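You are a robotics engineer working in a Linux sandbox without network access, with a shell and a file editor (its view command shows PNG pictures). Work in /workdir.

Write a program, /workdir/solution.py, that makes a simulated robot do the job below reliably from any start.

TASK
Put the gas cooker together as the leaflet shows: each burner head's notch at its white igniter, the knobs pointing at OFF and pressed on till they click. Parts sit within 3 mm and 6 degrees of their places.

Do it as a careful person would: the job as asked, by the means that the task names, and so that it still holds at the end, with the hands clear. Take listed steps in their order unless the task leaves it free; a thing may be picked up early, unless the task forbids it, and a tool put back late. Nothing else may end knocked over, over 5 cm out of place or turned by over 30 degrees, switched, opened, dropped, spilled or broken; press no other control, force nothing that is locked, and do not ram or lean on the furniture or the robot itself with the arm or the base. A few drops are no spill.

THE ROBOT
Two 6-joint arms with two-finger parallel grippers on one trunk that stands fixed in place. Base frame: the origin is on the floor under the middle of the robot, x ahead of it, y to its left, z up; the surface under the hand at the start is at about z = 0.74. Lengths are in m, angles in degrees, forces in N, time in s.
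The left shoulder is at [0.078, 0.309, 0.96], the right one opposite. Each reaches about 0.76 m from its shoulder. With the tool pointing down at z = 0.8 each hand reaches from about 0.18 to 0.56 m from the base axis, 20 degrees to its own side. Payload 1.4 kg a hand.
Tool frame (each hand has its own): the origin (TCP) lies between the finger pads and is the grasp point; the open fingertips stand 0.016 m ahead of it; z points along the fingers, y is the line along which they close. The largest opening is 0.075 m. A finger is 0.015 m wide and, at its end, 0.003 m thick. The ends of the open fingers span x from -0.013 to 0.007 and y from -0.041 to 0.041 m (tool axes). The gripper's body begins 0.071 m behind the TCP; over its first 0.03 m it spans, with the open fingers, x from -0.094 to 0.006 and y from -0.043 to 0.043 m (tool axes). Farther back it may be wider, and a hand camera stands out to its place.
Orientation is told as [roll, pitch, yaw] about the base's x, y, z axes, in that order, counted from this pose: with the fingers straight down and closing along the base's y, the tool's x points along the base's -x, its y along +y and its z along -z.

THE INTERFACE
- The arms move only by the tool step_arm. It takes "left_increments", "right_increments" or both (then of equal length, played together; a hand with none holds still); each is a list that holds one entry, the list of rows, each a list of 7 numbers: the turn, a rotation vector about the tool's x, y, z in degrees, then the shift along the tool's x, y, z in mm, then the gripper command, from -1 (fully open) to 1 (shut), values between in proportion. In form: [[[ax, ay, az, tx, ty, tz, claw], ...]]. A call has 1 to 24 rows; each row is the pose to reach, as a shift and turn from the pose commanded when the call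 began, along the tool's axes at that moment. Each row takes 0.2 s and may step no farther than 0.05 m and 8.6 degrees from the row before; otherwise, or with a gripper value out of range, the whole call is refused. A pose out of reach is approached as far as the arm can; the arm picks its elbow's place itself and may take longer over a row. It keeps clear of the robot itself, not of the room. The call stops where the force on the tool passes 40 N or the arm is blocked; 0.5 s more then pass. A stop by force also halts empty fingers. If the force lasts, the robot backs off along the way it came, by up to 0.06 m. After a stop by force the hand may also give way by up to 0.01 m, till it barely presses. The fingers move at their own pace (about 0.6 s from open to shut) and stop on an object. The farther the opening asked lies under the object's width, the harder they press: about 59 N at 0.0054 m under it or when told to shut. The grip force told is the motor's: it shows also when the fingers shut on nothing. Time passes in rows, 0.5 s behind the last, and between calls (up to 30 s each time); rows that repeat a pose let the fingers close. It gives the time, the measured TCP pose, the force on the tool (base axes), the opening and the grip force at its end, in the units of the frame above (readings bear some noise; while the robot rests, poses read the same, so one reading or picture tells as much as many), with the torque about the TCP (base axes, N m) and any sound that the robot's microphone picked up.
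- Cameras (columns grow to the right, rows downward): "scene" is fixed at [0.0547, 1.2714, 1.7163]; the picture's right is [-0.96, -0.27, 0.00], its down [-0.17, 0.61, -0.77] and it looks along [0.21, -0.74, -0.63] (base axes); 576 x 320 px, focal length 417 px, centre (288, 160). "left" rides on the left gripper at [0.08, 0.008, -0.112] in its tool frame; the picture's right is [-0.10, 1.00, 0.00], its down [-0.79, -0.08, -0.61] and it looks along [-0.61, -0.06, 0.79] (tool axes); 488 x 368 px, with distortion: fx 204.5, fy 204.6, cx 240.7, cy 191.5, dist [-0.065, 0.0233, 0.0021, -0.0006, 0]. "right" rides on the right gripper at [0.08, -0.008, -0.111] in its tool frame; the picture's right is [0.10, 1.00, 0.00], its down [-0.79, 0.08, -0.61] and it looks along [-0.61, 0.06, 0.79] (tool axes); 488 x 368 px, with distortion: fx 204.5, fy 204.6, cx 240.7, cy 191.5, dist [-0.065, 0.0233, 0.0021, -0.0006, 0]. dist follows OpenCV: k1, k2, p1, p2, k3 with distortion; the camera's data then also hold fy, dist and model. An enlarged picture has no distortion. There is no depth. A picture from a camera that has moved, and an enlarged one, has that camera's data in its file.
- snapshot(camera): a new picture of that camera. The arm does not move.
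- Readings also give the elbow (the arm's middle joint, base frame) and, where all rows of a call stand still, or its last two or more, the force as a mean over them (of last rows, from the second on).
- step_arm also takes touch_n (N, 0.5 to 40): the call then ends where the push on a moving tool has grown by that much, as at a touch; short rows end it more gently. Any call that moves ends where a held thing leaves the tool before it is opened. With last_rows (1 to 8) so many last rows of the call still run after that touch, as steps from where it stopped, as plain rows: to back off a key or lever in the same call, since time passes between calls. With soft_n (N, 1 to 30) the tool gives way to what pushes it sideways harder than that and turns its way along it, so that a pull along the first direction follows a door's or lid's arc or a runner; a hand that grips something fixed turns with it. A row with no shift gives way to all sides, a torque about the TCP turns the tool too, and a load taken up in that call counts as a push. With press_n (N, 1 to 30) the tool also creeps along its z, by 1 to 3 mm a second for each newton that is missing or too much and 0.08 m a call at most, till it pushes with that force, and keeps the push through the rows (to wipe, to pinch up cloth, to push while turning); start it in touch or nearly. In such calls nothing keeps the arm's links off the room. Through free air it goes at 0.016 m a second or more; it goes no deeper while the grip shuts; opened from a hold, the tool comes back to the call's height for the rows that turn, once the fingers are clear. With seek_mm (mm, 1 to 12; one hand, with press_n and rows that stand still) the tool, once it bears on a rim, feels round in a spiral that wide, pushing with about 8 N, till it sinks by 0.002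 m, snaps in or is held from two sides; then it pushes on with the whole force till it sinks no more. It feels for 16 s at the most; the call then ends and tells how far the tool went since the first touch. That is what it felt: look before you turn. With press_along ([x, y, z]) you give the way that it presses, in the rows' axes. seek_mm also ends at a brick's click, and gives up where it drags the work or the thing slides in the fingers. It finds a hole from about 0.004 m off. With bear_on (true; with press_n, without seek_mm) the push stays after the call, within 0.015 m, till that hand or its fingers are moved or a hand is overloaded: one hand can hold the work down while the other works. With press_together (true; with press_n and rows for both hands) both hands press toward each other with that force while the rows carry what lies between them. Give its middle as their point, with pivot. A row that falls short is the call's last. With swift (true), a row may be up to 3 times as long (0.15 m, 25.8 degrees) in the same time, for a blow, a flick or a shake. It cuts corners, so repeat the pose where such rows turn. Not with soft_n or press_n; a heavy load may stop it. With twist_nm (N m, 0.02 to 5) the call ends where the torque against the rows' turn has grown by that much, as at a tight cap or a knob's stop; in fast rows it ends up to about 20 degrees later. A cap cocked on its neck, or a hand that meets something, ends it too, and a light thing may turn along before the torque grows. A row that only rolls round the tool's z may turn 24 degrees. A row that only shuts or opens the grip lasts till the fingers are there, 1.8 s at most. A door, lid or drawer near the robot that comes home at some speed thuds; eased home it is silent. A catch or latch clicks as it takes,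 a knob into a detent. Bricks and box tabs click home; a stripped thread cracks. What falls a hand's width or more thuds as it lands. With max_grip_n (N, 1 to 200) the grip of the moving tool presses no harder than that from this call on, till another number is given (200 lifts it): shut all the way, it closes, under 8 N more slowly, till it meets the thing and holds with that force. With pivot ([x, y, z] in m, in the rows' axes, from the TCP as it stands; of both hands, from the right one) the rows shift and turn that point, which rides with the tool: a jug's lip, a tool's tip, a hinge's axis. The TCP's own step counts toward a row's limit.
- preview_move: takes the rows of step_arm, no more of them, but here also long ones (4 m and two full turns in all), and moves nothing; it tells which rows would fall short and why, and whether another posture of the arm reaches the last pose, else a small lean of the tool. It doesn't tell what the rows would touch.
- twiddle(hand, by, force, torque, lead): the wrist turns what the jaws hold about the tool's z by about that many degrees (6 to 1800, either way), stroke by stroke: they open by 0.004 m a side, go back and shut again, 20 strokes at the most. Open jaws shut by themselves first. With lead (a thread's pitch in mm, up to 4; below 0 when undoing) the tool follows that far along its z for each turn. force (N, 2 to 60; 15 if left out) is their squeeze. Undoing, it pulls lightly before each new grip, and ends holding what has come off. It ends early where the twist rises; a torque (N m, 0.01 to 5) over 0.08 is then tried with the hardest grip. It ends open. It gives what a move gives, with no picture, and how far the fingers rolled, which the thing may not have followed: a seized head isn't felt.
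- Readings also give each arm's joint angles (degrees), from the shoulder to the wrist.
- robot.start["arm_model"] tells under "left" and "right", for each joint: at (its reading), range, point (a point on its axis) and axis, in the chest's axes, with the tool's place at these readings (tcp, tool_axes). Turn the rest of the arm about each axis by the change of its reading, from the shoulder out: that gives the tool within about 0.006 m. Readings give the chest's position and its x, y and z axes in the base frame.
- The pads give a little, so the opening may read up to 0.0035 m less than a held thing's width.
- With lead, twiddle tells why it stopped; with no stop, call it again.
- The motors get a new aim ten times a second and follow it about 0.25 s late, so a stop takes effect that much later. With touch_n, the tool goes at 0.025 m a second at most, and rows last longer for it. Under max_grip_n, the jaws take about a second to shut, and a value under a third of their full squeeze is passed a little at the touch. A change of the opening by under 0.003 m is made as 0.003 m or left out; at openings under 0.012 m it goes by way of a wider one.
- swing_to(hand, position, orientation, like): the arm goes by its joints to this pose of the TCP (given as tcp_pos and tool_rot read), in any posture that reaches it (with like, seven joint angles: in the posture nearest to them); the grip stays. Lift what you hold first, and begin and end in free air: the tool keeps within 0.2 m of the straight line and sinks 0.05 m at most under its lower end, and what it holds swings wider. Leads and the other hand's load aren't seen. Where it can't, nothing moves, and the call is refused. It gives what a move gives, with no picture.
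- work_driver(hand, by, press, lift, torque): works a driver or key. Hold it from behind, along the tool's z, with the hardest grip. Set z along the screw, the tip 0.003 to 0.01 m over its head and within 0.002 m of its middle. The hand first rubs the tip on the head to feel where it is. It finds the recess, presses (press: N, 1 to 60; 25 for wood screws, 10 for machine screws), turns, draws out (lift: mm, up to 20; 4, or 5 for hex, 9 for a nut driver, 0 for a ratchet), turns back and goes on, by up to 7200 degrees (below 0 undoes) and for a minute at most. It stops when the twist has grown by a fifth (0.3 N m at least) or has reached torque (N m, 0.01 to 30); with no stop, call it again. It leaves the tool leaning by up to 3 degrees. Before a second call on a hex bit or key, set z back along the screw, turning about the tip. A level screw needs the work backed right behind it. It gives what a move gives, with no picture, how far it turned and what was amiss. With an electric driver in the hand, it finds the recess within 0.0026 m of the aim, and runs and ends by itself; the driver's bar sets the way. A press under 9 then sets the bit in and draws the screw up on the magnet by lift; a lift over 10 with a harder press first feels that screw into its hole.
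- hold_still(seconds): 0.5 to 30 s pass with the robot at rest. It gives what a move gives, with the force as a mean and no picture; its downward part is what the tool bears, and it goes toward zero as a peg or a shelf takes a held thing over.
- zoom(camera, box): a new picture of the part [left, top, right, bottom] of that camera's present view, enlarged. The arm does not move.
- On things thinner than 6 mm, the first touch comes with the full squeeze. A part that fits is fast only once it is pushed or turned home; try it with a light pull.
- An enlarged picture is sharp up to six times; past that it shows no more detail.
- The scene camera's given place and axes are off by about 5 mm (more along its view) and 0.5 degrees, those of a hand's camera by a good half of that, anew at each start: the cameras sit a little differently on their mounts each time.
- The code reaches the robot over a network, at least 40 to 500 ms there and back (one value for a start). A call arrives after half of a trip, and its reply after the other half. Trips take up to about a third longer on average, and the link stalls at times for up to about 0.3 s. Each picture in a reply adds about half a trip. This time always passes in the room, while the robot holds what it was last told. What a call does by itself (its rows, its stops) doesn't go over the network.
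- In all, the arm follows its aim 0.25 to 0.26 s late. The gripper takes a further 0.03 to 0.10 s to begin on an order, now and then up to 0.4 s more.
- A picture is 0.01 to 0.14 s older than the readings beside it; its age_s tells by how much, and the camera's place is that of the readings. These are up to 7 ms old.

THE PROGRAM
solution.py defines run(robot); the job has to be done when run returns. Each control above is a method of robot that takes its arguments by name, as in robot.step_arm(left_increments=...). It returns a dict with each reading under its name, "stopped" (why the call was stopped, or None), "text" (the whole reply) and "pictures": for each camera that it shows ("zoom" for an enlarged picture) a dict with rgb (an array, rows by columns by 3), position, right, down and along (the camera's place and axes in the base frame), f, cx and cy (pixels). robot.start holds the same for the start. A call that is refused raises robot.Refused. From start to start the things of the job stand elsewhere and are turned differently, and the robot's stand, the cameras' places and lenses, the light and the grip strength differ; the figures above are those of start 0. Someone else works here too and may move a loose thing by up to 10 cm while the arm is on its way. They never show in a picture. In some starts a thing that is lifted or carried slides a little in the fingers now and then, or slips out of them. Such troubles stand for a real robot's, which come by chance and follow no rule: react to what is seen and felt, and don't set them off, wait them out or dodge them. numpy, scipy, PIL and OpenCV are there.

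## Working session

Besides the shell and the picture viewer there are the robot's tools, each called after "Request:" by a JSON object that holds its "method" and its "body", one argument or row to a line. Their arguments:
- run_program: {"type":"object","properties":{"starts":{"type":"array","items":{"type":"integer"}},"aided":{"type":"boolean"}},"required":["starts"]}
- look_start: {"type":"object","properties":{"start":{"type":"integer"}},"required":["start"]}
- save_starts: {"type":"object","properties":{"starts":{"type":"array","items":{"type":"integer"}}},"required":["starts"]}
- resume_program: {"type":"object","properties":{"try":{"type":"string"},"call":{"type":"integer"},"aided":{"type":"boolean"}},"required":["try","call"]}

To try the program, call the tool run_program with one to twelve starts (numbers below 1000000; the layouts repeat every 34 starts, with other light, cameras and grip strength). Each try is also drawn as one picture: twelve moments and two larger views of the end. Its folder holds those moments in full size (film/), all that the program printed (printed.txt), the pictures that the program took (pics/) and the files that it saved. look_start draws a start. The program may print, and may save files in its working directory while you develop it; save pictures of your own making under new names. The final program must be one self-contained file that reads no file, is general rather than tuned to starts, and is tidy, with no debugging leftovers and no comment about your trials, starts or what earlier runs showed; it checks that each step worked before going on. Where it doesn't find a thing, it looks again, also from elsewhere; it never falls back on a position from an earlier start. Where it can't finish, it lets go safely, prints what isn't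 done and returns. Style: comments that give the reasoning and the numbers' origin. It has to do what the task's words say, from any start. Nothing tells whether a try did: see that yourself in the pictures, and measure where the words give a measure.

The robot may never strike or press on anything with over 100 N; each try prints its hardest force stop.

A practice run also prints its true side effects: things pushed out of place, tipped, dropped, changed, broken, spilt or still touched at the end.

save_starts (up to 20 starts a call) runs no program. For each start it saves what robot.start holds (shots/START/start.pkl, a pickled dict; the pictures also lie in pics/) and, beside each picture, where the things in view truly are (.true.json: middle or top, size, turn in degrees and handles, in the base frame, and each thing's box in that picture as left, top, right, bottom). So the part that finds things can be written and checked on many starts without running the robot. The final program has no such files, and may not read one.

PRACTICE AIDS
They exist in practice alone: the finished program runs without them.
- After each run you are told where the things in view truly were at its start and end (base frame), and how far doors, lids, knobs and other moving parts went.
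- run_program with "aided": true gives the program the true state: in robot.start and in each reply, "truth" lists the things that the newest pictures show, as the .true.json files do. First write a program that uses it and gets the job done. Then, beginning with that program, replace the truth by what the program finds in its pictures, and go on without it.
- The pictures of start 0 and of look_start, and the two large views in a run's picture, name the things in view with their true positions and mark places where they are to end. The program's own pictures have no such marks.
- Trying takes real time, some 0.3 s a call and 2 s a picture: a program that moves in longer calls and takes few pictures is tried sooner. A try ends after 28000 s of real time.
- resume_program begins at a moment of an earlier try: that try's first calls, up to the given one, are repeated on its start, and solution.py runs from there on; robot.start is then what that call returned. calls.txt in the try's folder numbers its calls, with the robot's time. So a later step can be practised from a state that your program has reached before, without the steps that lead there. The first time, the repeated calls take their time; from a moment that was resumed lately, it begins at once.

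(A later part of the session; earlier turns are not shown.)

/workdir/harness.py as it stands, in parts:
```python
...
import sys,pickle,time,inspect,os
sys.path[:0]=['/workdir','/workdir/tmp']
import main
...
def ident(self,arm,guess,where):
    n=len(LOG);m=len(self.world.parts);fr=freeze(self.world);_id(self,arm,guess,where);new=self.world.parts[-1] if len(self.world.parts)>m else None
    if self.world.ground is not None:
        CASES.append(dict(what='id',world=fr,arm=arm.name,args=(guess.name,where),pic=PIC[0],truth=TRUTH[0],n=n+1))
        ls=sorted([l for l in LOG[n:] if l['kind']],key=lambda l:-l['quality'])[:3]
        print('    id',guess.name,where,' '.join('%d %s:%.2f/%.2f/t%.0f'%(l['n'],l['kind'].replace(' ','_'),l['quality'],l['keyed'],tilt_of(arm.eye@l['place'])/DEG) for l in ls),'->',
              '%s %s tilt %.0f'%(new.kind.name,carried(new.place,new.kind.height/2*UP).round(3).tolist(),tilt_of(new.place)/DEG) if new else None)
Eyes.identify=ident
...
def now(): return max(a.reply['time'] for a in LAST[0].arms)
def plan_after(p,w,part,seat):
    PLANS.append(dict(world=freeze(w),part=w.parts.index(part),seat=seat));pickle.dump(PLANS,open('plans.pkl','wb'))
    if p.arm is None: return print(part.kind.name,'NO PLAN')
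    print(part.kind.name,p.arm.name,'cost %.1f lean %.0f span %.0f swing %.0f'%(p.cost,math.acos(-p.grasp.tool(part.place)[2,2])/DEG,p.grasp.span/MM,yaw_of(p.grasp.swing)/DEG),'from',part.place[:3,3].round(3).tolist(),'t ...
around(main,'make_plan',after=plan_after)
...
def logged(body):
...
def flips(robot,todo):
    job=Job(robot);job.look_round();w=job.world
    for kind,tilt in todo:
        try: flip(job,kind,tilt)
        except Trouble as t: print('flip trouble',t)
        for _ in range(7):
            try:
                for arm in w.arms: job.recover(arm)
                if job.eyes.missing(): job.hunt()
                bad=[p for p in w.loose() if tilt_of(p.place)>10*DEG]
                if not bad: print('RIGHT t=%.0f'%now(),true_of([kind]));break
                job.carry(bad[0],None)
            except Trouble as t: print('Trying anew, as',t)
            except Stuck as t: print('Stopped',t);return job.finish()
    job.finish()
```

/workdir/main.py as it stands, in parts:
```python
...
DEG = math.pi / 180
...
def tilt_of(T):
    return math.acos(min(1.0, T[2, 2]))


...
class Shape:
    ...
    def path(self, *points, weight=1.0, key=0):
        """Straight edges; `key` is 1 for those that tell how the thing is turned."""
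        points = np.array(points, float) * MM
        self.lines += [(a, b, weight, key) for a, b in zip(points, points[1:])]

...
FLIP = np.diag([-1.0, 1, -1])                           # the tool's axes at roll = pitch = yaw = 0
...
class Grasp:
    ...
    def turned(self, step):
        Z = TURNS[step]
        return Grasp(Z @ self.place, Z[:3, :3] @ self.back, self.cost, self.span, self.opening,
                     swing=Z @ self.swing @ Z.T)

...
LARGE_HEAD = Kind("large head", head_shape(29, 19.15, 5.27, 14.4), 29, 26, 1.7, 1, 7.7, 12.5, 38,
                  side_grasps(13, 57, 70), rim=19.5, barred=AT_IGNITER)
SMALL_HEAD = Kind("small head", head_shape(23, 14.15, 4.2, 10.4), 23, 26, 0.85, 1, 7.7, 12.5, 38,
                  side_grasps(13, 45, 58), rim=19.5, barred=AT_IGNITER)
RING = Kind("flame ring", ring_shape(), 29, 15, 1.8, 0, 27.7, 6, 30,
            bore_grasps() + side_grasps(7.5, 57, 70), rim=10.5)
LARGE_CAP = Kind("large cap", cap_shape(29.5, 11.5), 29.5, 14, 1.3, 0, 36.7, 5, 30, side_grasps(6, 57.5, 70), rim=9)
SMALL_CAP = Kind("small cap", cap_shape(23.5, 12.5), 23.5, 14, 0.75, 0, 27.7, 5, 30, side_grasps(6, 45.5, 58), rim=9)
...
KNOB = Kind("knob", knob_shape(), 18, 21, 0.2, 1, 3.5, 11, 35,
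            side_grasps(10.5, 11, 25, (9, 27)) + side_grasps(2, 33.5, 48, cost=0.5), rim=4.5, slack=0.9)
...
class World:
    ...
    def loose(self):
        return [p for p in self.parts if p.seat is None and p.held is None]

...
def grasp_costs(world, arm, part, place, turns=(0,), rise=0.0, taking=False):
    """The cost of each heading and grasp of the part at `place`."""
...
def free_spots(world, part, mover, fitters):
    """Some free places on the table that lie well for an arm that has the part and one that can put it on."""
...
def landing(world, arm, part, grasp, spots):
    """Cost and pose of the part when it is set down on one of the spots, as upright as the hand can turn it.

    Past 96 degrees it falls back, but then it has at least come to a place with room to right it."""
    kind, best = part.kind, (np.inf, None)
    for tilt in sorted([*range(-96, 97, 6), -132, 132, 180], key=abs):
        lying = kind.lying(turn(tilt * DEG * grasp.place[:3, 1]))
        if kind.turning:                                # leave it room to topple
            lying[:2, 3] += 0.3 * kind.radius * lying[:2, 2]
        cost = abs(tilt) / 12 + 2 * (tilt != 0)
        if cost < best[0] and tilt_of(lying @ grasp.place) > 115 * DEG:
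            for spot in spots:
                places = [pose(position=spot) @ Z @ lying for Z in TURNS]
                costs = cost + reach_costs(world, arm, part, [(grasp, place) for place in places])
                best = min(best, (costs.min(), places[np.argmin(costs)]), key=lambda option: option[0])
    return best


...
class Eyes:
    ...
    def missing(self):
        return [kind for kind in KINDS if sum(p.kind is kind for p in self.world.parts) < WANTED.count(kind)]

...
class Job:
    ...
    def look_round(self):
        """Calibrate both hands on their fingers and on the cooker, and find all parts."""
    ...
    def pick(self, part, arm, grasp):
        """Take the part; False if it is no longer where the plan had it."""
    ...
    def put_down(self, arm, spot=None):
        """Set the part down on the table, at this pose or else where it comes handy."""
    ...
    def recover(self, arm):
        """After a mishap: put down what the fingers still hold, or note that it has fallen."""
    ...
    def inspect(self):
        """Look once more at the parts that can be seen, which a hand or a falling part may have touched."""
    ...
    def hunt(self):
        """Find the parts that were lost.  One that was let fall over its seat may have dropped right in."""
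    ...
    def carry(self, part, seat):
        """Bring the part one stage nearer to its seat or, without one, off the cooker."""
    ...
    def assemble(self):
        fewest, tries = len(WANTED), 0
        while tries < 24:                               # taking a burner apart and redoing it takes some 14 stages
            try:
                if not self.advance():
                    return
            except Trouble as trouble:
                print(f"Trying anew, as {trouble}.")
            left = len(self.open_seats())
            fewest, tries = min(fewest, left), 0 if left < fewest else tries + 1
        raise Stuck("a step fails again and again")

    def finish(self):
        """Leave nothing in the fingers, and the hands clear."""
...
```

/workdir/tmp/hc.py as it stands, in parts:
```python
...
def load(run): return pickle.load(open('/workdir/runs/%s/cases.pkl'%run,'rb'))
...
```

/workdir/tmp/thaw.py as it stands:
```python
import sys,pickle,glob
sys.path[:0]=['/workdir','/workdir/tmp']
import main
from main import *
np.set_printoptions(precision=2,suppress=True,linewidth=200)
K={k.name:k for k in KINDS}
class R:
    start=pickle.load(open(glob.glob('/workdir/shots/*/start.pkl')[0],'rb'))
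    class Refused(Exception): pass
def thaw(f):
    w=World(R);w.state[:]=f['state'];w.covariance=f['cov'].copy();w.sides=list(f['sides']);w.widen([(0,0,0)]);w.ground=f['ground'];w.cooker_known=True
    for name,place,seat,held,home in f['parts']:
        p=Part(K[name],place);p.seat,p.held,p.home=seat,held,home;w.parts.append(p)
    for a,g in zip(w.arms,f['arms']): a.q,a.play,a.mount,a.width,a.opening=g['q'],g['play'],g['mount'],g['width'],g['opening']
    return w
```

```bash
cd /workdir && cat dev_solution.py && cp dev_solution.py tmp/dev_rolls.py && cat > dev_solution.py <<'E'
import sys
sys.path[:0]=['/workdir']
import harness
from harness import *
import main,inspect
ALL=[*range(-96,97,6),-132,132,180];FORCE=[None]
main.TILTS=lambda: sorted(FORCE[0] or ALL,key=abs)
src=inspect.getsource(main.landing);old='sorted([*range(-96, 97, 6), -132, 132, 180], key=abs)';assert old in src
exec(src.replace(old,'TILTS()'),main.__dict__)
def topple(job,kind):
    w=job.world;best=(np.inf,);FORCE[0]=[-102,102,-108,108]
    for part in [p for p in w.loose() if p.kind is kind][:1]:
        for arm in w.arms:
            costs=grasp_costs(w,arm,part,part.place,taking=True);spots=free_spots(w,part,arm,[arm])[:3]
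            for v,step in enumerate(costs.argmin(0)):
                if np.isfinite(costs[step,v]):
                    g=kind.grasps[v].turned(step);c,P=main.landing(w,arm,part,g,spots)
                    if c+costs[step,v]<best[0]: best=(c+costs[step,v],part,arm,g,P)
    FORCE[0]=None
    if len(best)==1: return print('NO FLIP')
    _,part,arm,g,P=best;print('FLIP',kind.name,arm.name,'cost %.1f'%best[0],P[:3,3].round(3),'tilt %.0f'%(tilt_of(P)/DEG))
    if job.pick(part,arm,g): job.put_down(arm,P)
def body(robot):
    job=Job(robot);job.look_round();w=job.world;rng=RNG[0]
    for k in rng.permutation(6)[:3]:
        kind=(RING,SMALL_CAP,LARGE_CAP,LARGE_HEAD,SMALL_HEAD,KNOB)[k];first=True
        try: topple(job,kind)
        except Trouble as t: print('flip trouble',t)
        FORCE[0]=None
        for _ in range(8):
            try:
                for arm in w.arms: job.recover(arm)
                if job.eyes.missing(): job.hunt()
                bad=[p for p in w.loose() if tilt_of(p.place)>10*DEG]
                if not bad: print('RIGHT t=%.0f'%now());break
                if first and tilt_of(bad[0].place)>100*DEG:
                    FORCE[0]=[[-132,132,180],[180]][int(rng.random()<.35 and tilt_of(bad[0].place)>150*DEG)];first=False;print('FORCED',FORCE[0])
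                try: job.carry(bad[0],None)
                finally: FORCE[0]=None
            except Trouble as t: print('Trying anew, as',t)
            except Stuck as t: print('Stopped',t);return job.finish()
    job.finish()
run=logged(body)
E
cp dev_solution.py solution.py
```

```text
import sys; sys.path.insert(0,'/workdir')
import os,harness
from harness import SUPPORT,TRAY
DROPS={}
FLIPS={}
ROLLS={205:('small head','small cap',False),206:('large head','flame ring',False),207:('large head','large cap',False),208:('large head','large cap',True),209:('small head','small cap',True)}
def body(robot):
    n=int(os.getcwd().split('start')[-1]) if 'start' in os.getcwd() else None
    print('cwd',os.getcwd(),'start',n)
    if n in DROPS: harness.DROP['p']=DROPS[n]
    if n in ROLLS: harness.ROLL[ROLLS[n]]=1
    if n in FLIPS: return harness.flips(robot,FLIPS[n])
    harness.main.run(robot)
run=harness.logged(body)
```

Request:
{"method": "run_program", "body": {
  "starts": [10,4,8,12,26,31]
}}

```text
start 10: the program ran to its end; ended at 72 s after 57 calls; force stops 0; side effects: none; picture: runs/053_start10/film.png
truly, at the start (base frame, m): gas cooker middle [0.431, 0.091, 0.786], turned -91.0 degrees; burner tray middle [0.255, 0.505, 0.747], turned -89.0 degrees; large burner head middle [0.245, -0.079, 0.753], turned -94.0 degrees; brass flame ring middle [0.234, 0.031, 0.747], turned 165.0 degrees; large burner cap middle [0.232, 0.252, 0.747], turned -89.0 degrees; pan support middle [0.452, 0.46, 0.77], turned 160.0 degrees; burner tray middle [0.29, -0.269, 0.747], turned 172.0 degrees; small burner head middle [0.215, 0.358, 0.753], turned -66.0 degrees; small burner cap middle [0.426, -0.176, 0.747], turned 160.0 degrees; pan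 support middle [0.514, -0.33, 0.77], turned 48.0 degrees; control knob middle [0.197, 0.108, 0.75], turned -71.0 degrees; control knob middle [0.233, 0.173, 0.75], turned -140.0 degrees
truly, at the end (base frame, m): gas cooker middle [0.431, 0.091, 0.786], turned -91.0 degrees; burner tray middle [0.255, 0.505, 0.747], turned -89.0 degrees; large burner head middle [0.245, -0.079, 0.753], turned -94.0 degrees; brass flame ring middle [0.234, 0.031, 0.747], turned 165.0 degrees; large burner cap middle [0.232, 0.252, 0.747], turned -89.0 degrees; pan support middle [0.452, 0.46, 0.77], turned 160.0 degrees; burner tray middle [0.29, -0.269, 0.747], turned 172.0 degrees; small burner head middle [0.215, 0.358, 0.753], turned -66.0 degrees; small burner cap middle [0.426, -0.176, 0.747], turned 160.0 degrees; pan support middle [0.514, -0.33, 0.77], turned 48.0 degrees; control knob middle [0.197, 0.108, 0.75], turned -71.0 degrees; control knob middle [0.233, 0.173, 0.75], turned -140.0 degrees
real 82s

start 4: the program ran to its end; ended at 95 s after 52 calls; force stops 0; side effects: none; picture: runs/053_start4/film.png
truly, at the start (base frame, m): gas cooker middle [0.454, 0.294, 0.786], turned -102.0 degrees; burner tray middle [0.242, 0.664, 0.747], turned 87.0 degrees; large burner head middle [0.273, -0.035, 0.753], turned 135.0 degrees; brass flame ring middle [0.221, 0.066, 0.747], turned -65.0 degrees; large burner cap middle [0.221, 0.402, 0.747], turned 8.0 degrees; pan support middle [0.52, 0.686, 0.77], turned -43.0 degrees; burner tray middle [0.31, -0.244, 0.747], turned 94.0 degrees; small burner head middle [0.24, 0.541, 0.753], turned -40.0 degrees; small burner cap middle [0.228, 0.176, 0.747], turned -91.0 degrees; pan support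 middle [0.548, -0.061, 0.77], turned 173.0 degrees; control knob middle [0.239, 0.251, 0.75], turned -90.0 degrees; control knob middle [0.229, 0.324, 0.75], turned -70.0 degrees
truly, at the end (base frame, m): gas cooker middle [0.454, 0.294, 0.786], turned -102.0 degrees; burner tray middle [0.242, 0.664, 0.747], turned 87.0 degrees; large burner head middle [0.273, -0.035, 0.753], turned 135.0 degrees; brass flame ring middle [0.221, 0.066, 0.747], turned -65.0 degrees; large burner cap middle [0.221, 0.402, 0.747], turned 8.0 degrees; pan support middle [0.52, 0.686, 0.77], turned -43.0 degrees; burner tray middle [0.31, -0.244, 0.747], turned 94.0 degrees; small burner head middle [0.24, 0.541, 0.753], turned -40.0 degrees; small burner cap middle [0.228, 0.176, 0.747], turned -91.0 degrees; pan support middle [0.548, -0.061, 0.77], turned 173.0 degrees; control knob middle [0.239, 0.251, 0.75], turned -90.0 degrees; control knob middle [0.229, 0.324, 0.75], turned -70.0 degrees
real 93s

start 8: the program ran to its end; ended at 97 s after 72 calls; force stops 0; side effects: none; picture: runs/053_start8/film.png
truly, at the start (base frame, m): gas cooker middle [0.444, 0.1, 0.786], turned 96.0 degrees; burner tray middle [0.357, 0.627, 0.747], turned 168.0 degrees; large burner head middle [0.186, -0.036, 0.753], turned -88.0 degrees; brass flame ring middle [0.233, 0.049, 0.747], turned 5.0 degrees; large burner cap middle [0.24, 0.466, 0.747], turned 26.0 degrees; pan support middle [0.605, 0.665, 0.77], turned 84.0 degrees; burner tray middle [0.229, -0.25, 0.747], turned 83.0 degrees; small burner head middle [0.349, 0.431, 0.753], turned -37.0 degrees; small burner cap middle [0.231, 0.134, 0.747], turned -82.0 degrees; pan support middle [0.43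, -0.263, 0.77], turned -127.0 degrees; control knob middle [0.225, 0.201, 0.75], turned -75.0 degrees; control knob middle [0.231, 0.305, 0.75], turned 103.0 degrees
truly, at the end (base frame, m): gas cooker middle [0.444, 0.1, 0.786], turned 96.0 degrees; burner tray middle [0.357, 0.627, 0.747], turned 168.0 degrees; large burner head middle [0.186, -0.036, 0.753], turned -88.0 degrees; brass flame ring middle [0.233, 0.049, 0.747], turned 5.0 degrees; large burner cap middle [0.24, 0.466, 0.747], turned 26.0 degrees; pan support middle [0.605, 0.665, 0.77], turned 84.0 degrees; burner tray middle [0.229, -0.25, 0.747], turned 83.0 degrees; small burner head middle [0.349, 0.431, 0.753], turned -37.0 degrees; small burner cap middle [0.231, 0.134, 0.747], turned -82.0 degrees; pan support middle [0.43, -0.263, 0.77], turned -127.0 degrees; control knob middle [0.225, 0.201, 0.75], turned -75.0 degrees; control knob middle [0.231, 0.305, 0.75], turned 103.0 degrees
real 109s

start 12: the program ran to its end; ended at 64 s after 54 calls; force stops 0; side effects: none; picture: runs/053_start12/film.png
truly, at the start (base frame, m): gas cooker middle [0.425, 0.282, 0.786], turned 88.0 degrees; burner tray middle [0.26, 0.655, 0.747], turned 16.0 degrees; large burner head middle [0.226, 0.023, 0.753], turned -3.0 degrees; brass flame ring middle [0.209, 0.116, 0.747], turned -88.0 degrees; large burner cap middle [0.23, 0.402, 0.747], turned -96.0 degrees; pan support middle [0.44, 0.61, 0.77], turned -175.0 degrees; burner tray middle [0.312, -0.182, 0.747], turned -115.0 degrees; small burner head middle [0.214, 0.518, 0.753], turned -57.0 degrees; small burner cap middle [0.23, 0.185, 0.747], turned -88.0 degrees; pan support middle [0.563, -0.062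, 0.77], turned -3.0 degrees; control knob middle [0.215, 0.25, 0.75], turned -116.0 degrees; control knob middle [0.244, 0.324, 0.75], turned -50.0 degrees; cooker leaflet middle [0.707, 0.246, 0.873], turned -87.0 degrees
truly, at the end (base frame, m): gas cooker middle [0.425, 0.282, 0.786], turned 88.0 degrees; burner tray middle [0.26, 0.655, 0.747], turned 16.0 degrees; large burner head middle [0.226, 0.023, 0.753], turned -3.0 degrees; brass flame ring middle [0.209, 0.116, 0.747], turned -88.0 degrees; large burner cap middle [0.23, 0.402, 0.747], turned -96.0 degrees; pan support middle [0.44, 0.61, 0.77], turned -175.0 degrees; burner tray middle [0.312, -0.182, 0.747], turned -115.0 degrees; small burner head middle [0.214, 0.518, 0.753], turned -57.0 degrees; small burner cap middle [0.23, 0.185, 0.747], turned -88.0 degrees; pan support middle [0.563, -0.062, 0.77], turned -3.0 degrees; control knob middle [0.215, 0.25, 0.75], turned -116.0 degrees; control knob middle [0.244, 0.324, 0.75], turned -50.0 degrees
real 78s

start 26: the program ran to its end; ended at 104 s after 79 calls; force stops 0; side effects: none; picture: runs/053_start26/film.png
truly, at the start (base frame, m): gas cooker middle [0.501, 0.187, 0.786], turned -92.0 degrees; burner tray middle [0.365, 0.72, 0.747], turned -74.0 degrees; large burner head middle [0.365, -0.119, 0.753], turned -153.0 degrees; brass flame ring middle [0.31, 0.057, 0.747], turned -88.0 degrees; large burner cap middle [0.315, 0.387, 0.747], turned -95.0 degrees; pan support middle [0.551, 0.523, 0.77], turned -9.0 degrees; burner tray middle [0.396, -0.311, 0.747], turned -92.0 degrees; small burner head middle [0.277, 0.464, 0.753], turned -87.0 degrees; small burner cap middle [0.286, 0.136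, 0.747], turned -99.0 degrees; pan support middle [0.596, -0.195, 0.77], turned 136.0 degrees; control knob middle [0.275, 0.223, 0.75], turned -82.0 degrees; control knob middle [0.299, 0.285, 0.75], turned 6.0 degrees
truly, at the end (base frame, m): gas cooker middle [0.501, 0.187, 0.786], turned -92.0 degrees; burner tray middle [0.365, 0.72, 0.747], turned -74.0 degrees; large burner head middle [0.365, -0.119, 0.753], turned -153.0 degrees; brass flame ring middle [0.31, 0.057, 0.747], turned -88.0 degrees; large burner cap middle [0.315, 0.387, 0.747], turned -95.0 degrees; pan support middle [0.551, 0.523, 0.77], turned -9.0 degrees; burner tray middle [0.396, -0.311, 0.747], turned -92.0 degrees; small burner head middle [0.277, 0.464, 0.753], turned -87.0 degrees; small burner cap middle [0.286, 0.136, 0.747], turned -99.0 degrees; pan support middle [0.596, -0.195, 0.77], turned 136.0 degrees; control knob middle [0.275, 0.223, 0.75], turned -82.0 degrees; control knob middle [0.299, 0.285, 0.75], turned 6.0 degrees
real 101s

start 31: the program ran to its end; ended at 79 s after 62 calls; force stops 0; side effects: none; picture: runs/053_start31/film.png
truly, at the start (base frame, m): gas cooker middle [0.605, 0.116, 0.786], turned -81.0 degrees; burner tray middle [0.431, 0.571, 0.747], turned -90.0 degrees; large burner head middle [0.387, -0.075, 0.753], turned -10.0 degrees; brass flame ring middle [0.392, 0.022, 0.747], turned -114.0 degrees; large burner cap middle [0.394, 0.321, 0.747], turned -176.0 degrees; pan support middle [0.646, 0.464, 0.77], turned 82.0 degrees; burner tray middle [0.459, -0.235, 0.747], turned 1.0 degrees; small burner head middle [0.378, 0.428, 0.753], turned -130.0 degrees; small burner cap middle [0.33, 0.154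, 0.747], turned 92.0 degrees; pan support middle [0.712, -0.266, 0.77], turned -114.0 degrees; control knob middle [0.396, 0.163, 0.75], turned -62.0 degrees; control knob middle [0.382, 0.243, 0.75], turned -67.0 degrees
truly, at the end (base frame, m): gas cooker middle [0.605, 0.116, 0.786], turned -81.0 degrees; burner tray middle [0.431, 0.571, 0.747], turned -90.0 degrees; large burner head middle [0.387, -0.075, 0.753], turned -10.0 degrees; brass flame ring middle [0.392, 0.022, 0.747], turned -114.0 degrees; large burner cap middle [0.394, 0.321, 0.747], turned -176.0 degrees; pan support middle [0.646, 0.464, 0.77], turned 82.0 degrees; burner tray middle [0.459, -0.235, 0.747], turned 1.0 degrees; small burner head middle [0.378, 0.428, 0.753], turned -130.0 degrees; small burner cap middle [0.33, 0.154, 0.747], turned 92.0 degrees; pan support middle [0.712, -0.266, 0.77], turned -114.0 degrees; control knob middle [0.396, 0.163, 0.75], turned -62.0 degrees; control knob middle [0.382, 0.243, 0.75], turned -67.0 degrees
real 91s
```

```bash
cd /workdir && grep -h "FLIP" runs/053_start*/out.txt | sort | uniq -c; sed -i 's/spots=free_spots(w,part,arm,\[arm\])\[:3\]/spots=[s+(0,0,.025) for s in free_spots(w,part,arm,[arm])[:3]]/' dev_solution.py && cat > tmp/tf.py <<'E'
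from thaw import *
import inspect
FORCE=[None];main.TILTS=lambda: sorted(FORCE[0],key=abs)
exec(inspect.getsource(main.landing).replace('sorted([*range(-96, 97, 6), -132, 132, 180], key=abs)','TILTS()'),main.__dict__)
P=pickle.load(open('runs/040_start177/plans.pkl','rb'));w=thaw(P[0]['world'])
for dz in (.015,.025,.04):
 for kind in (RING,SMALL_CAP,LARGE_HEAD,KNOB):
  FORCE[0]=[-102,102,-108,108];best=(np.inf,)
  part=[p for p in w.loose() if p.kind is kind][0]
  for arm in w.arms:
    costs=grasp_costs(w,arm,part,part.place,taking=True);spots=[s+(0,0,dz) for s in free_spots(w,part,arm,[arm])[:3]]
    for v,step in enumerate(costs.argmin(0)):
        if np.isfinite(costs[step,v]):
            g=kind.grasps[v].turned(step);c,Q=main.landing(w,arm,part,g,spots);best=min(best,(c+costs[step,v],v))
  print(dz,kind.name,best)
E
export PYTHONPATH=$PYTHONPATH:tmp:.; python tmp/tf.py
```

```text
     18 NO FLIP
0.015 flame ring (np.float64(21.02451944105267), 13)
0.015 small cap (inf,)
0.015 large head (np.float64(20.633928085231005), 7)
0.015 knob (inf,)
0.025 flame ring (np.float64(12.493175695952175), 13)
0.025 small cap (np.float64(13.592847836696798), 7)
0.025 large head (np.float64(12.510813877968147), 7)
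0.025 knob (np.float64(22.063060186981772), 15)
0.04 flame ring (np.float64(12.211492586647012), 12)
0.04 small cap (np.float64(12.456309793725618), 6)
0.04 large head (np.float64(12.340969615185074), 6)
0.04 knob (np.float64(12.419650963350165), 7)
```

```bash
cd /workdir && sed -i 's/s+(0,0,.025)/s+(0,0,.03)/' dev_solution.py && cp dev_solution.py solution.py
```

```text
(no output)
```

Request:
{"method": "run_program", "body": {
  "starts": [10,4,12,26,31]
}}

```text
start 10: the program ran to its end; ended at 193 s after 127 calls; force stops 0; side effects: none; picture: runs/054_start10/film.png
truly, at the start (base frame, m): gas cooker middle [0.431, 0.091, 0.786], turned -91.0 degrees; burner tray middle [0.255, 0.505, 0.747], turned -89.0 degrees; large burner head middle [0.245, -0.079, 0.753], turned -94.0 degrees; brass flame ring middle [0.234, 0.031, 0.747], turned 165.0 degrees; large burner cap middle [0.232, 0.252, 0.747], turned -89.0 degrees; pan support middle [0.452, 0.46, 0.77], turned 160.0 degrees; burner tray middle [0.29, -0.269, 0.747], turned 172.0 degrees; small burner head middle [0.215, 0.358, 0.753], turned -66.0 degrees; small burner cap middle [0.426, -0.176, 0.747], turned 160.0 degrees; pan support middle [0.514, -0.33, 0.77], turned 48.0 degrees; control knob middle [0.197, 0.108, 0.75], turned -71.0 degrees; control knob middle [0.233, 0.173, 0.75], turned -140.0 degrees
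truly, at the end (base frame, m): gas cooker middle [0.431, 0.091, 0.786], turned -91.0 degrees; burner tray middle [0.255, 0.505, 0.747], turned -89.0 degrees; large burner head middle [0.245, -0.079, 0.753], turned -94.0 degrees; brass flame ring middle [0.234, 0.031, 0.747], turned 165.0 degrees; large burner cap middle [0.385, -0.33, 0.747], turned -27.0 degrees; pan support middle [0.452, 0.46, 0.77], turned 160.0 degrees; burner tray middle [0.288, -0.268, 0.747], turned 171.0 degrees; small burner head middle [0.215, 0.358, 0.753], turned -66.0 degrees; small burner cap middle [0.426, -0.176, 0.747], turned 160.0 degrees; pan support middle [0.52, -0.333, 0.77], turned 46.0 degrees; control knob middle [0.197, 0.108, 0.75], turned -71.0 degrees; control knob middle [0.233, 0.173, 0.75], turned -140.0 degrees
real 195s

start 4: the program ran to its end; ended at 151 s after 79 calls; force stops 0; side effects: none; picture: runs/054_start4/film.png
truly, at the start (base frame, m): gas cooker middle [0.454, 0.294, 0.786], turned -102.0 degrees; burner tray middle [0.242, 0.664, 0.747], turned 87.0 degrees; large burner head middle [0.273, -0.035, 0.753], turned 135.0 degrees; brass flame ring middle [0.221, 0.066, 0.747], turned -65.0 degrees; large burner cap middle [0.221, 0.402, 0.747], turned 8.0 degrees; pan support middle [0.52, 0.686, 0.77], turned -43.0 degrees; burner tray middle [0.31, -0.244, 0.747], turned 94.0 degrees; small burner head middle [0.24, 0.541, 0.753], turned -40.0 degrees; small burner cap middle [0.228, 0.176, 0.747], turned -91.0 degrees; pan support middle [0.548, -0.061, 0.77], turned 173.0 degrees; control knob middle [0.239, 0.251, 0.75], turned -90.0 degrees; control knob middle [0.229, 0.324, 0.75], turned -70.0 degrees
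truly, at the end (base frame, m): gas cooker middle [0.454, 0.294, 0.786], turned -102.0 degrees; burner tray middle [0.242, 0.664, 0.747], turned 87.0 degrees; large burner head middle [0.261, -0.064, 0.753], turned 28.0 degrees; brass flame ring middle [0.221, 0.066, 0.747], turned -65.0 degrees; large burner cap middle [0.221, 0.402, 0.747], turned 8.0 degrees; pan support middle [0.52, 0.686, 0.77], turned -43.0 degrees; burner tray middle [0.31, -0.244, 0.747], turned 94.0 degrees; small burner head middle [0.24, 0.541, 0.753], turned -40.0 degrees; small burner cap middle [0.228, 0.176, 0.747], turned -91.0 degrees; pan support middle [0.548, -0.061, 0.77], turned 173.0 degrees; control knob middle [0.239, 0.251, 0.75], turned -90.0 degrees; control knob middle [0.229, 0.324, 0.75], turned -70.0 degrees
real 126s

start 12: the program ran to its end; ended at 223 s after 140 calls; force stops 0; side effects: none; picture: runs/054_start12/film.png
truly, at the start (base frame, m): gas cooker middle [0.425, 0.282, 0.786], turned 88.0 degrees; burner tray middle [0.26, 0.655, 0.747], turned 16.0 degrees; large burner head middle [0.226, 0.023, 0.753], turned -3.0 degrees; brass flame ring middle [0.209, 0.116, 0.747], turned -88.0 degrees; large burner cap middle [0.23, 0.402, 0.747], turned -96.0 degrees; pan support middle [0.44, 0.61, 0.77], turned -175.0 degrees; burner tray middle [0.312, -0.182, 0.747], turned -115.0 degrees; small burner head middle [0.214, 0.518, 0.753], turned -57.0 degrees; small burner cap middle [0.23, 0.185, 0.747], turned -88.0 degrees; pan support middle [0.563, -0.062, 0.77], turned -3.0 degrees; control knob middle [0.215, 0.25, 0.75], turned -116.0 degrees; control knob middle [0.244, 0.324, 0.75], turned -50.0 degrees; cooker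 leaflet middle [0.707, 0.246, 0.873], turned -87.0 degrees
truly, at the end (base frame, m): gas cooker middle [0.425, 0.282, 0.786], turned 88.0 degrees; burner tray middle [0.26, 0.655, 0.747], turned 16.0 degrees; large burner head middle [0.254, 0.025, 0.753], turned -162.0 degrees; brass flame ring middle [0.209, 0.116, 0.747], turned -88.0 degrees; large burner cap middle [0.336, -0.022, 0.747], turned 143.0 degrees; pan support middle [0.44, 0.61, 0.77], turned -175.0 degrees; burner tray middle [0.312, -0.182, 0.747], turned -115.0 degrees; small burner head middle [0.214, 0.518, 0.753], turned -57.0 degrees; small burner cap middle [0.23, 0.185, 0.747], turned -88.0 degrees; pan support middle [0.564, -0.062, 0.77], turned -3.0 degrees; control knob middle [0.215, 0.25, 0.75], turned -116.0 degrees; control knob middle [0.244, 0.324, 0.75], turned -50.0 degrees
real 220s

start 26: the program ran to its end; ended at 370 s after 215 calls; force stops 0; side effects: none; picture: runs/054_start26/film.png
truly, at the start (base frame, m): gas cooker middle [0.501, 0.187, 0.786], turned -92.0 degrees; burner tray middle [0.365, 0.72, 0.747], turned -74.0 degrees; large burner head middle [0.365, -0.119, 0.753], turned -153.0 degrees; brass flame ring middle [0.31, 0.057, 0.747], turned -88.0 degrees; large burner cap middle [0.315, 0.387, 0.747], turned -95.0 degrees; pan support middle [0.551, 0.523, 0.77], turned -9.0 degrees; burner tray middle [0.396, -0.311, 0.747], turned -92.0 degrees; small burner head middle [0.277, 0.464, 0.753], turned -87.0 degrees; small burner cap middle [0.286, 0.136, 0.747], turned -99.0 degrees; pan support middle [0.596, -0.195, 0.77], turned 136.0 degrees; control knob middle [0.275, 0.223, 0.75], turned -82.0 degrees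; control knob middle [0.299, 0.285, 0.75], turned 6.0 degrees
truly, at the end (base frame, m): gas cooker middle [0.501, 0.187, 0.786], turned -92.0 degrees; burner tray middle [0.365, 0.72, 0.747], turned -74.0 degrees; large burner head middle [0.37, -0.111, 0.753], turned -150.0 degrees; brass flame ring middle [0.31, 0.057, 0.747], turned -88.0 degrees; large burner cap middle [0.315, 0.387, 0.747], turned -95.0 degrees; pan support middle [0.551, 0.523, 0.77], turned -9.0 degrees; burner tray middle [0.396, -0.311, 0.747], turned -92.0 degrees; small burner head middle [0.344, 0.489, 0.753], turned -61.0 degrees; small burner cap middle [0.304, -0.062, 0.747], turned -26.0 degrees; pan support middle [0.597, -0.197, 0.77], turned 138.0 degrees; control knob middle [0.275, 0.223, 0.75], turned -82.0 degrees; control knob middle [0.324, 0.572, 0.75], turned -146.0 degrees
real 337s

start 31: the program ran to its end; ended at 488 s after 245 calls; force stops 0; side effects: none; picture: runs/054_start31/film.png
truly, at the start (base frame, m): gas cooker middle [0.605, 0.116, 0.786], turned -81.0 degrees; burner tray middle [0.431, 0.571, 0.747], turned -90.0 degrees; large burner head middle [0.387, -0.075, 0.753], turned -10.0 degrees; brass flame ring middle [0.392, 0.022, 0.747], turned -114.0 degrees; large burner cap middle [0.394, 0.321, 0.747], turned -176.0 degrees; pan support middle [0.646, 0.464, 0.77], turned 82.0 degrees; burner tray middle [0.459, -0.235, 0.747], turned 1.0 degrees; small burner head middle [0.378, 0.428, 0.753], turned -130.0 degrees; small burner cap middle [0.33, 0.154, 0.747], turned 92.0 degrees; pan support middle [0.712, -0.266, 0.77], turned -114.0 degrees; control knob middle [0.396, 0.163, 0.75], turned -62.0 degrees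; control knob middle [0.382, 0.243, 0.75], turned -67.0 degrees
truly, at the end (base frame, m): gas cooker middle [0.605, 0.116, 0.786], turned -81.0 degrees; burner tray middle [0.431, 0.571, 0.747], turned -90.0 degrees; large burner head middle [0.387, -0.075, 0.753], turned -10.0 degrees; brass flame ring middle [0.392, 0.022, 0.747], turned -114.0 degrees; large burner cap middle [0.427, 0.377, 0.747], turned 164.0 degrees; pan support middle [0.646, 0.464, 0.77], turned 82.0 degrees; burner tray middle [0.459, -0.235, 0.747], turned 1.0 degrees; small burner head middle [0.39, 0.448, 0.753], turned -81.0 degrees; small burner cap middle [0.36, 0.105, 0.747], turned -147.0 degrees; pan support middle [0.712, -0.266, 0.77], turned -114.0 degrees; control knob middle [0.396, 0.163, 0.75], turned -62.0 degrees; control knob middle [0.382, 0.243, 0.75], turned -67.0 degrees
real 517s
```

```bash
cd /workdir && cp tmp/main_v51.py solution.py && cmp solution.py runs/052_start242/solution.py && echo "solution.py = tested version"; diff tmp/main_v51.py main.py; for s in 10 4 12 26 31; do echo "== $s"; grep -E "FLIP|FORCED|RIGHT|Trying|Stopped|trouble|NO PLAN|cost|release|!!|-> [a-z]|NOT THERE" runs/054_start$s/out.txt | sed 's/^    id.*->/    id ->/' | cut -c1-150; done
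```

```text
solution.py = tested version
1397c1397,1399
<     """Cost and pose of the part when it is set down on one of the spots, as upright as the hand can turn it."""
---
>     """Cost and pose of the part when it is set down on one of the spots, as upright as the hand can turn it.
> 
>     Past 96 degrees it falls back, but then it has at least come to a place with room to right it."""
1399c1401
<     for tilt in sorted(np.arange(-96, 97, 6), key=abs):
---
>     for tilt in sorted([*range(-96, 97, 6), -132, 132, 180], key=abs):
== 10
FLIP large cap right cost 23.8 [ 0.32 -0.15  0.8 ] tilt 102
    !! 95.1 None ["right joints allow a turn about the tool's z of: [80.0, -160.0]", 'the right forearm leant on something, up to 6 N']
   release large cap [0.318, -0.147, 0.8] tilt 102 lean 54
    !! 97.2 None ["right joints allow a turn about the tool's z of: [80.0, -160.0]", 'the right forearm leant on something, up to 14 N']
    id -> large cap [0.354, -0.181, 0.747] tilt 178
FORCED [-132, 132, 180]
large cap right cost 13.0 lean 6 span 58 swing 0 from [0.354, -0.181, 0.754] tilt 178 ASIDE t=102
   release large cap [0.395, -0.251, 0.767] tilt 132 lean 52
    id -> large cap [0.405, -0.248, 0.746] tilt 179
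large cap right cost 10.5 lean 26 span 58 swing 0 from [0.405, -0.248, 0.753] tilt 179 ASIDE t=130
   release large cap [0.377, -0.331, 0.768] tilt 96 lean 58
    id -> large cap [0.341, -0.343, 0.748] tilt 13
large cap right cost 0.0 lean 2 span 58 swing 0 from [0.34, -0.342, 0.741] tilt 13 ASIDE t=165
   release large cap [0.38, -0.332, 0.738] tilt 0 lean 10
RIGHT t=191
NO FLIP
RIGHT t=191
NO FLIP
RIGHT t=191
== 4
FLIP small cap right cost 13.5 [ 0.36 -0.09  0.8 ] tilt 102
    !! 103.5 None ["right hand out of reach, approached as far as the arm can: row 2 (row 2: the arm would meet the robot's body; short by 0.009 m and
flip trouble a move ended early: out of reach
RIGHT t=104
NO FLIP
RIGHT t=104
FLIP large head right cost 12.4 [ 0.27 -0.09  0.8 ] tilt 102
   release large head [0.275, -0.084, 0.801] tilt 102 lean 54
    id -> large head [0.256, -0.067, 0.753] tilt 0
RIGHT t=138
== 12
FLIP knob right cost 20.0 [ 0.3  -0.05  0.79] tilt 102
    !! 74.4 None ["right hand out of reach, approached as far as the arm can: row 4 (row 4: the arm would meet the robot's body; short by 0.005 m and 
flip trouble a move ended early: out of reach
RIGHT t=74
FLIP large head right cost 13.2 [ 0.27 -0.01  0.8 ] tilt 102
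   release large head [0.274, -0.003, 0.803] tilt 102 lean 54
    id -> large head [0.254, 0.022, 0.753] tilt 0
RIGHT t=103
FLIP large cap left cost 15.8 [0.3  0.53 0.8 ] tilt 102
   release large cap [0.302, 0.528, 0.797] tilt 102 lean 55
    id -> large cap [0.276, 0.556, 0.748] tilt 177
FORCED [180]
large cap left cost 17.1 lean 2 span 58 swing 0 from [0.276, 0.556, 0.755] tilt 177 ASIDE t=141
   release large cap [0.358, -0.011, 0.758] tilt 175 lean 3
    id -> large cap [0.359, -0.013, 0.746] tilt 179
large cap right cost 10.4 lean 26 span 58 swing 0 from [0.359, -0.013, 0.753] tilt 179 ASIDE t=178
   release large cap [0.357, -0.01, 0.77] tilt 95 lean 59
    id -> large cap [0.335, -0.025, 0.747] tilt 0
RIGHT t=214
== 26
FLIP small head left cost 12.6 [0.3 0.5 0.8] tilt 102
   release small head [0.305, 0.503, 0.795] tilt 102 lean 54
    id -> small head [0.33, 0.489, 0.757] tilt 41
small head left cost 0.0 lean 2 span 45 swing 0 from [0.322, 0.485, 0.747] tilt 41 ASIDE t=125
   release small head [0.343, 0.491, 0.741] tilt 1 lean 40
RIGHT t=151
FLIP knob left cost 15.4 [0.3  0.59 0.79] tilt 102
   release knob [0.304, 0.589, 0.789] tilt 102 lean 54
    id -> knob [0.323, 0.578, 0.75] tilt 0
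RIGHT t=182
FLIP small cap right cost 12.6 [ 0.32 -0.05  0.8 ] tilt 102
   release small cap [0.318, -0.046, 0.797] tilt 102 lean 55
    id -> small cap [0.343, -0.062, 0.748] tilt 178
FORCED [-132, 132, 180]
small cap left cost 13.1 lean 6 span 46 swing 0 from [0.343, -0.062, 0.755] tilt 178 ASIDE t=222
   release small cap [0.318, -0.031, 0.769] tilt 131 lean 53
    id -> small cap [0.324, -0.038, 0.747] tilt 178
small cap left cost 10.9 lean 34 span 46 swing 0 from [0.324, -0.038, 0.754] tilt 178 ASIDE t=263
   release small cap [0.321, -0.032, 0.768] tilt 88 lean 58
    id -> small cap [0.35, -0.061, 0.747] tilt 178
small cap left cost 11.4 lean 46 span 46 swing 0 from [0.35, -0.061, 0.754] tilt 178 ASIDE t=314
   release small cap [0.318, -0.034, 0.77] tilt 96 lean 37
    id -> small cap [0.302, -0.063, 0.747] tilt 0
RIGHT t=361
== 31
FLIP large cap left cost 12.4 [0.36 0.33 0.8 ] tilt 102
   release large cap [0.36, 0.325, 0.801] tilt 102 lean 55
    id -> large cap [0.37, 0.369, 0.747] tilt 178
FORCED [-132, 132, 180]
large cap left cost 13.1 lean 2 span 58 swing 0 from [0.37, 0.369, 0.754] tilt 178 ASIDE t=97
   release large cap [0.456, 0.388, 0.769] tilt 132 lean 48
    id -> large cap [0.473, 0.392, 0.746] tilt 178
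large cap left cost 10.5 lean 26 span 58 swing 0 from [0.473, 0.392, 0.753] tilt 178 ASIDE t=127
   release large cap [0.457, 0.39, 0.77] tilt 95 lean 58
    id -> large cap [0.423, 0.383, 0.747] tilt 0
RIGHT t=160
FLIP small cap left cost 12.4 [0.36 0.33 0.8 ] tilt 102
   release small cap [0.362, 0.328, 0.797] tilt 102 lean 55
    id -> small cap [0.371, 0.365, 0.748] tilt 177
FORCED [180]
small cap left cost 17.3 lean 22 span 46 swing 0 from [0.371, 0.365, 0.755] tilt 177 ASIDE t=195
   NOT THERE
    id -> small cap [0.349, 0.302, 0.747] tilt 177
small cap left cost 10.6 lean 46 span 46 swing 0 from [0.349, 0.302, 0.754] tilt 177 ASIDE t=211
   release small cap [0.363, 0.326, 0.766] tilt 89 lean 42
    id -> small cap [0.365, 0.333, 0.76] tilt 90
small cap left cost 4.5 lean 26 span 46 swing 0 from [0.366, 0.326, 0.76] tilt 90 ASIDE t=401
   release small cap [0.36, 0.109, 0.743] tilt 12 lean 52
    id -> small cap [0.359, 0.109, 0.747] tilt 0
RIGHT t=446
FLIP small head left cost 12.4 [0.36 0.32 0.8 ] tilt 102
   NOT THERE
    id -> small head [0.377, 0.417, 0.755] tilt 41
small head left cost 0.1 lean 6 span 45 swing 0 from [0.369, 0.418, 0.746] tilt 41 ASIDE t=460
   release small head [0.384, 0.452, 0.741] tilt 1 lean 48
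RIGHT t=486
```

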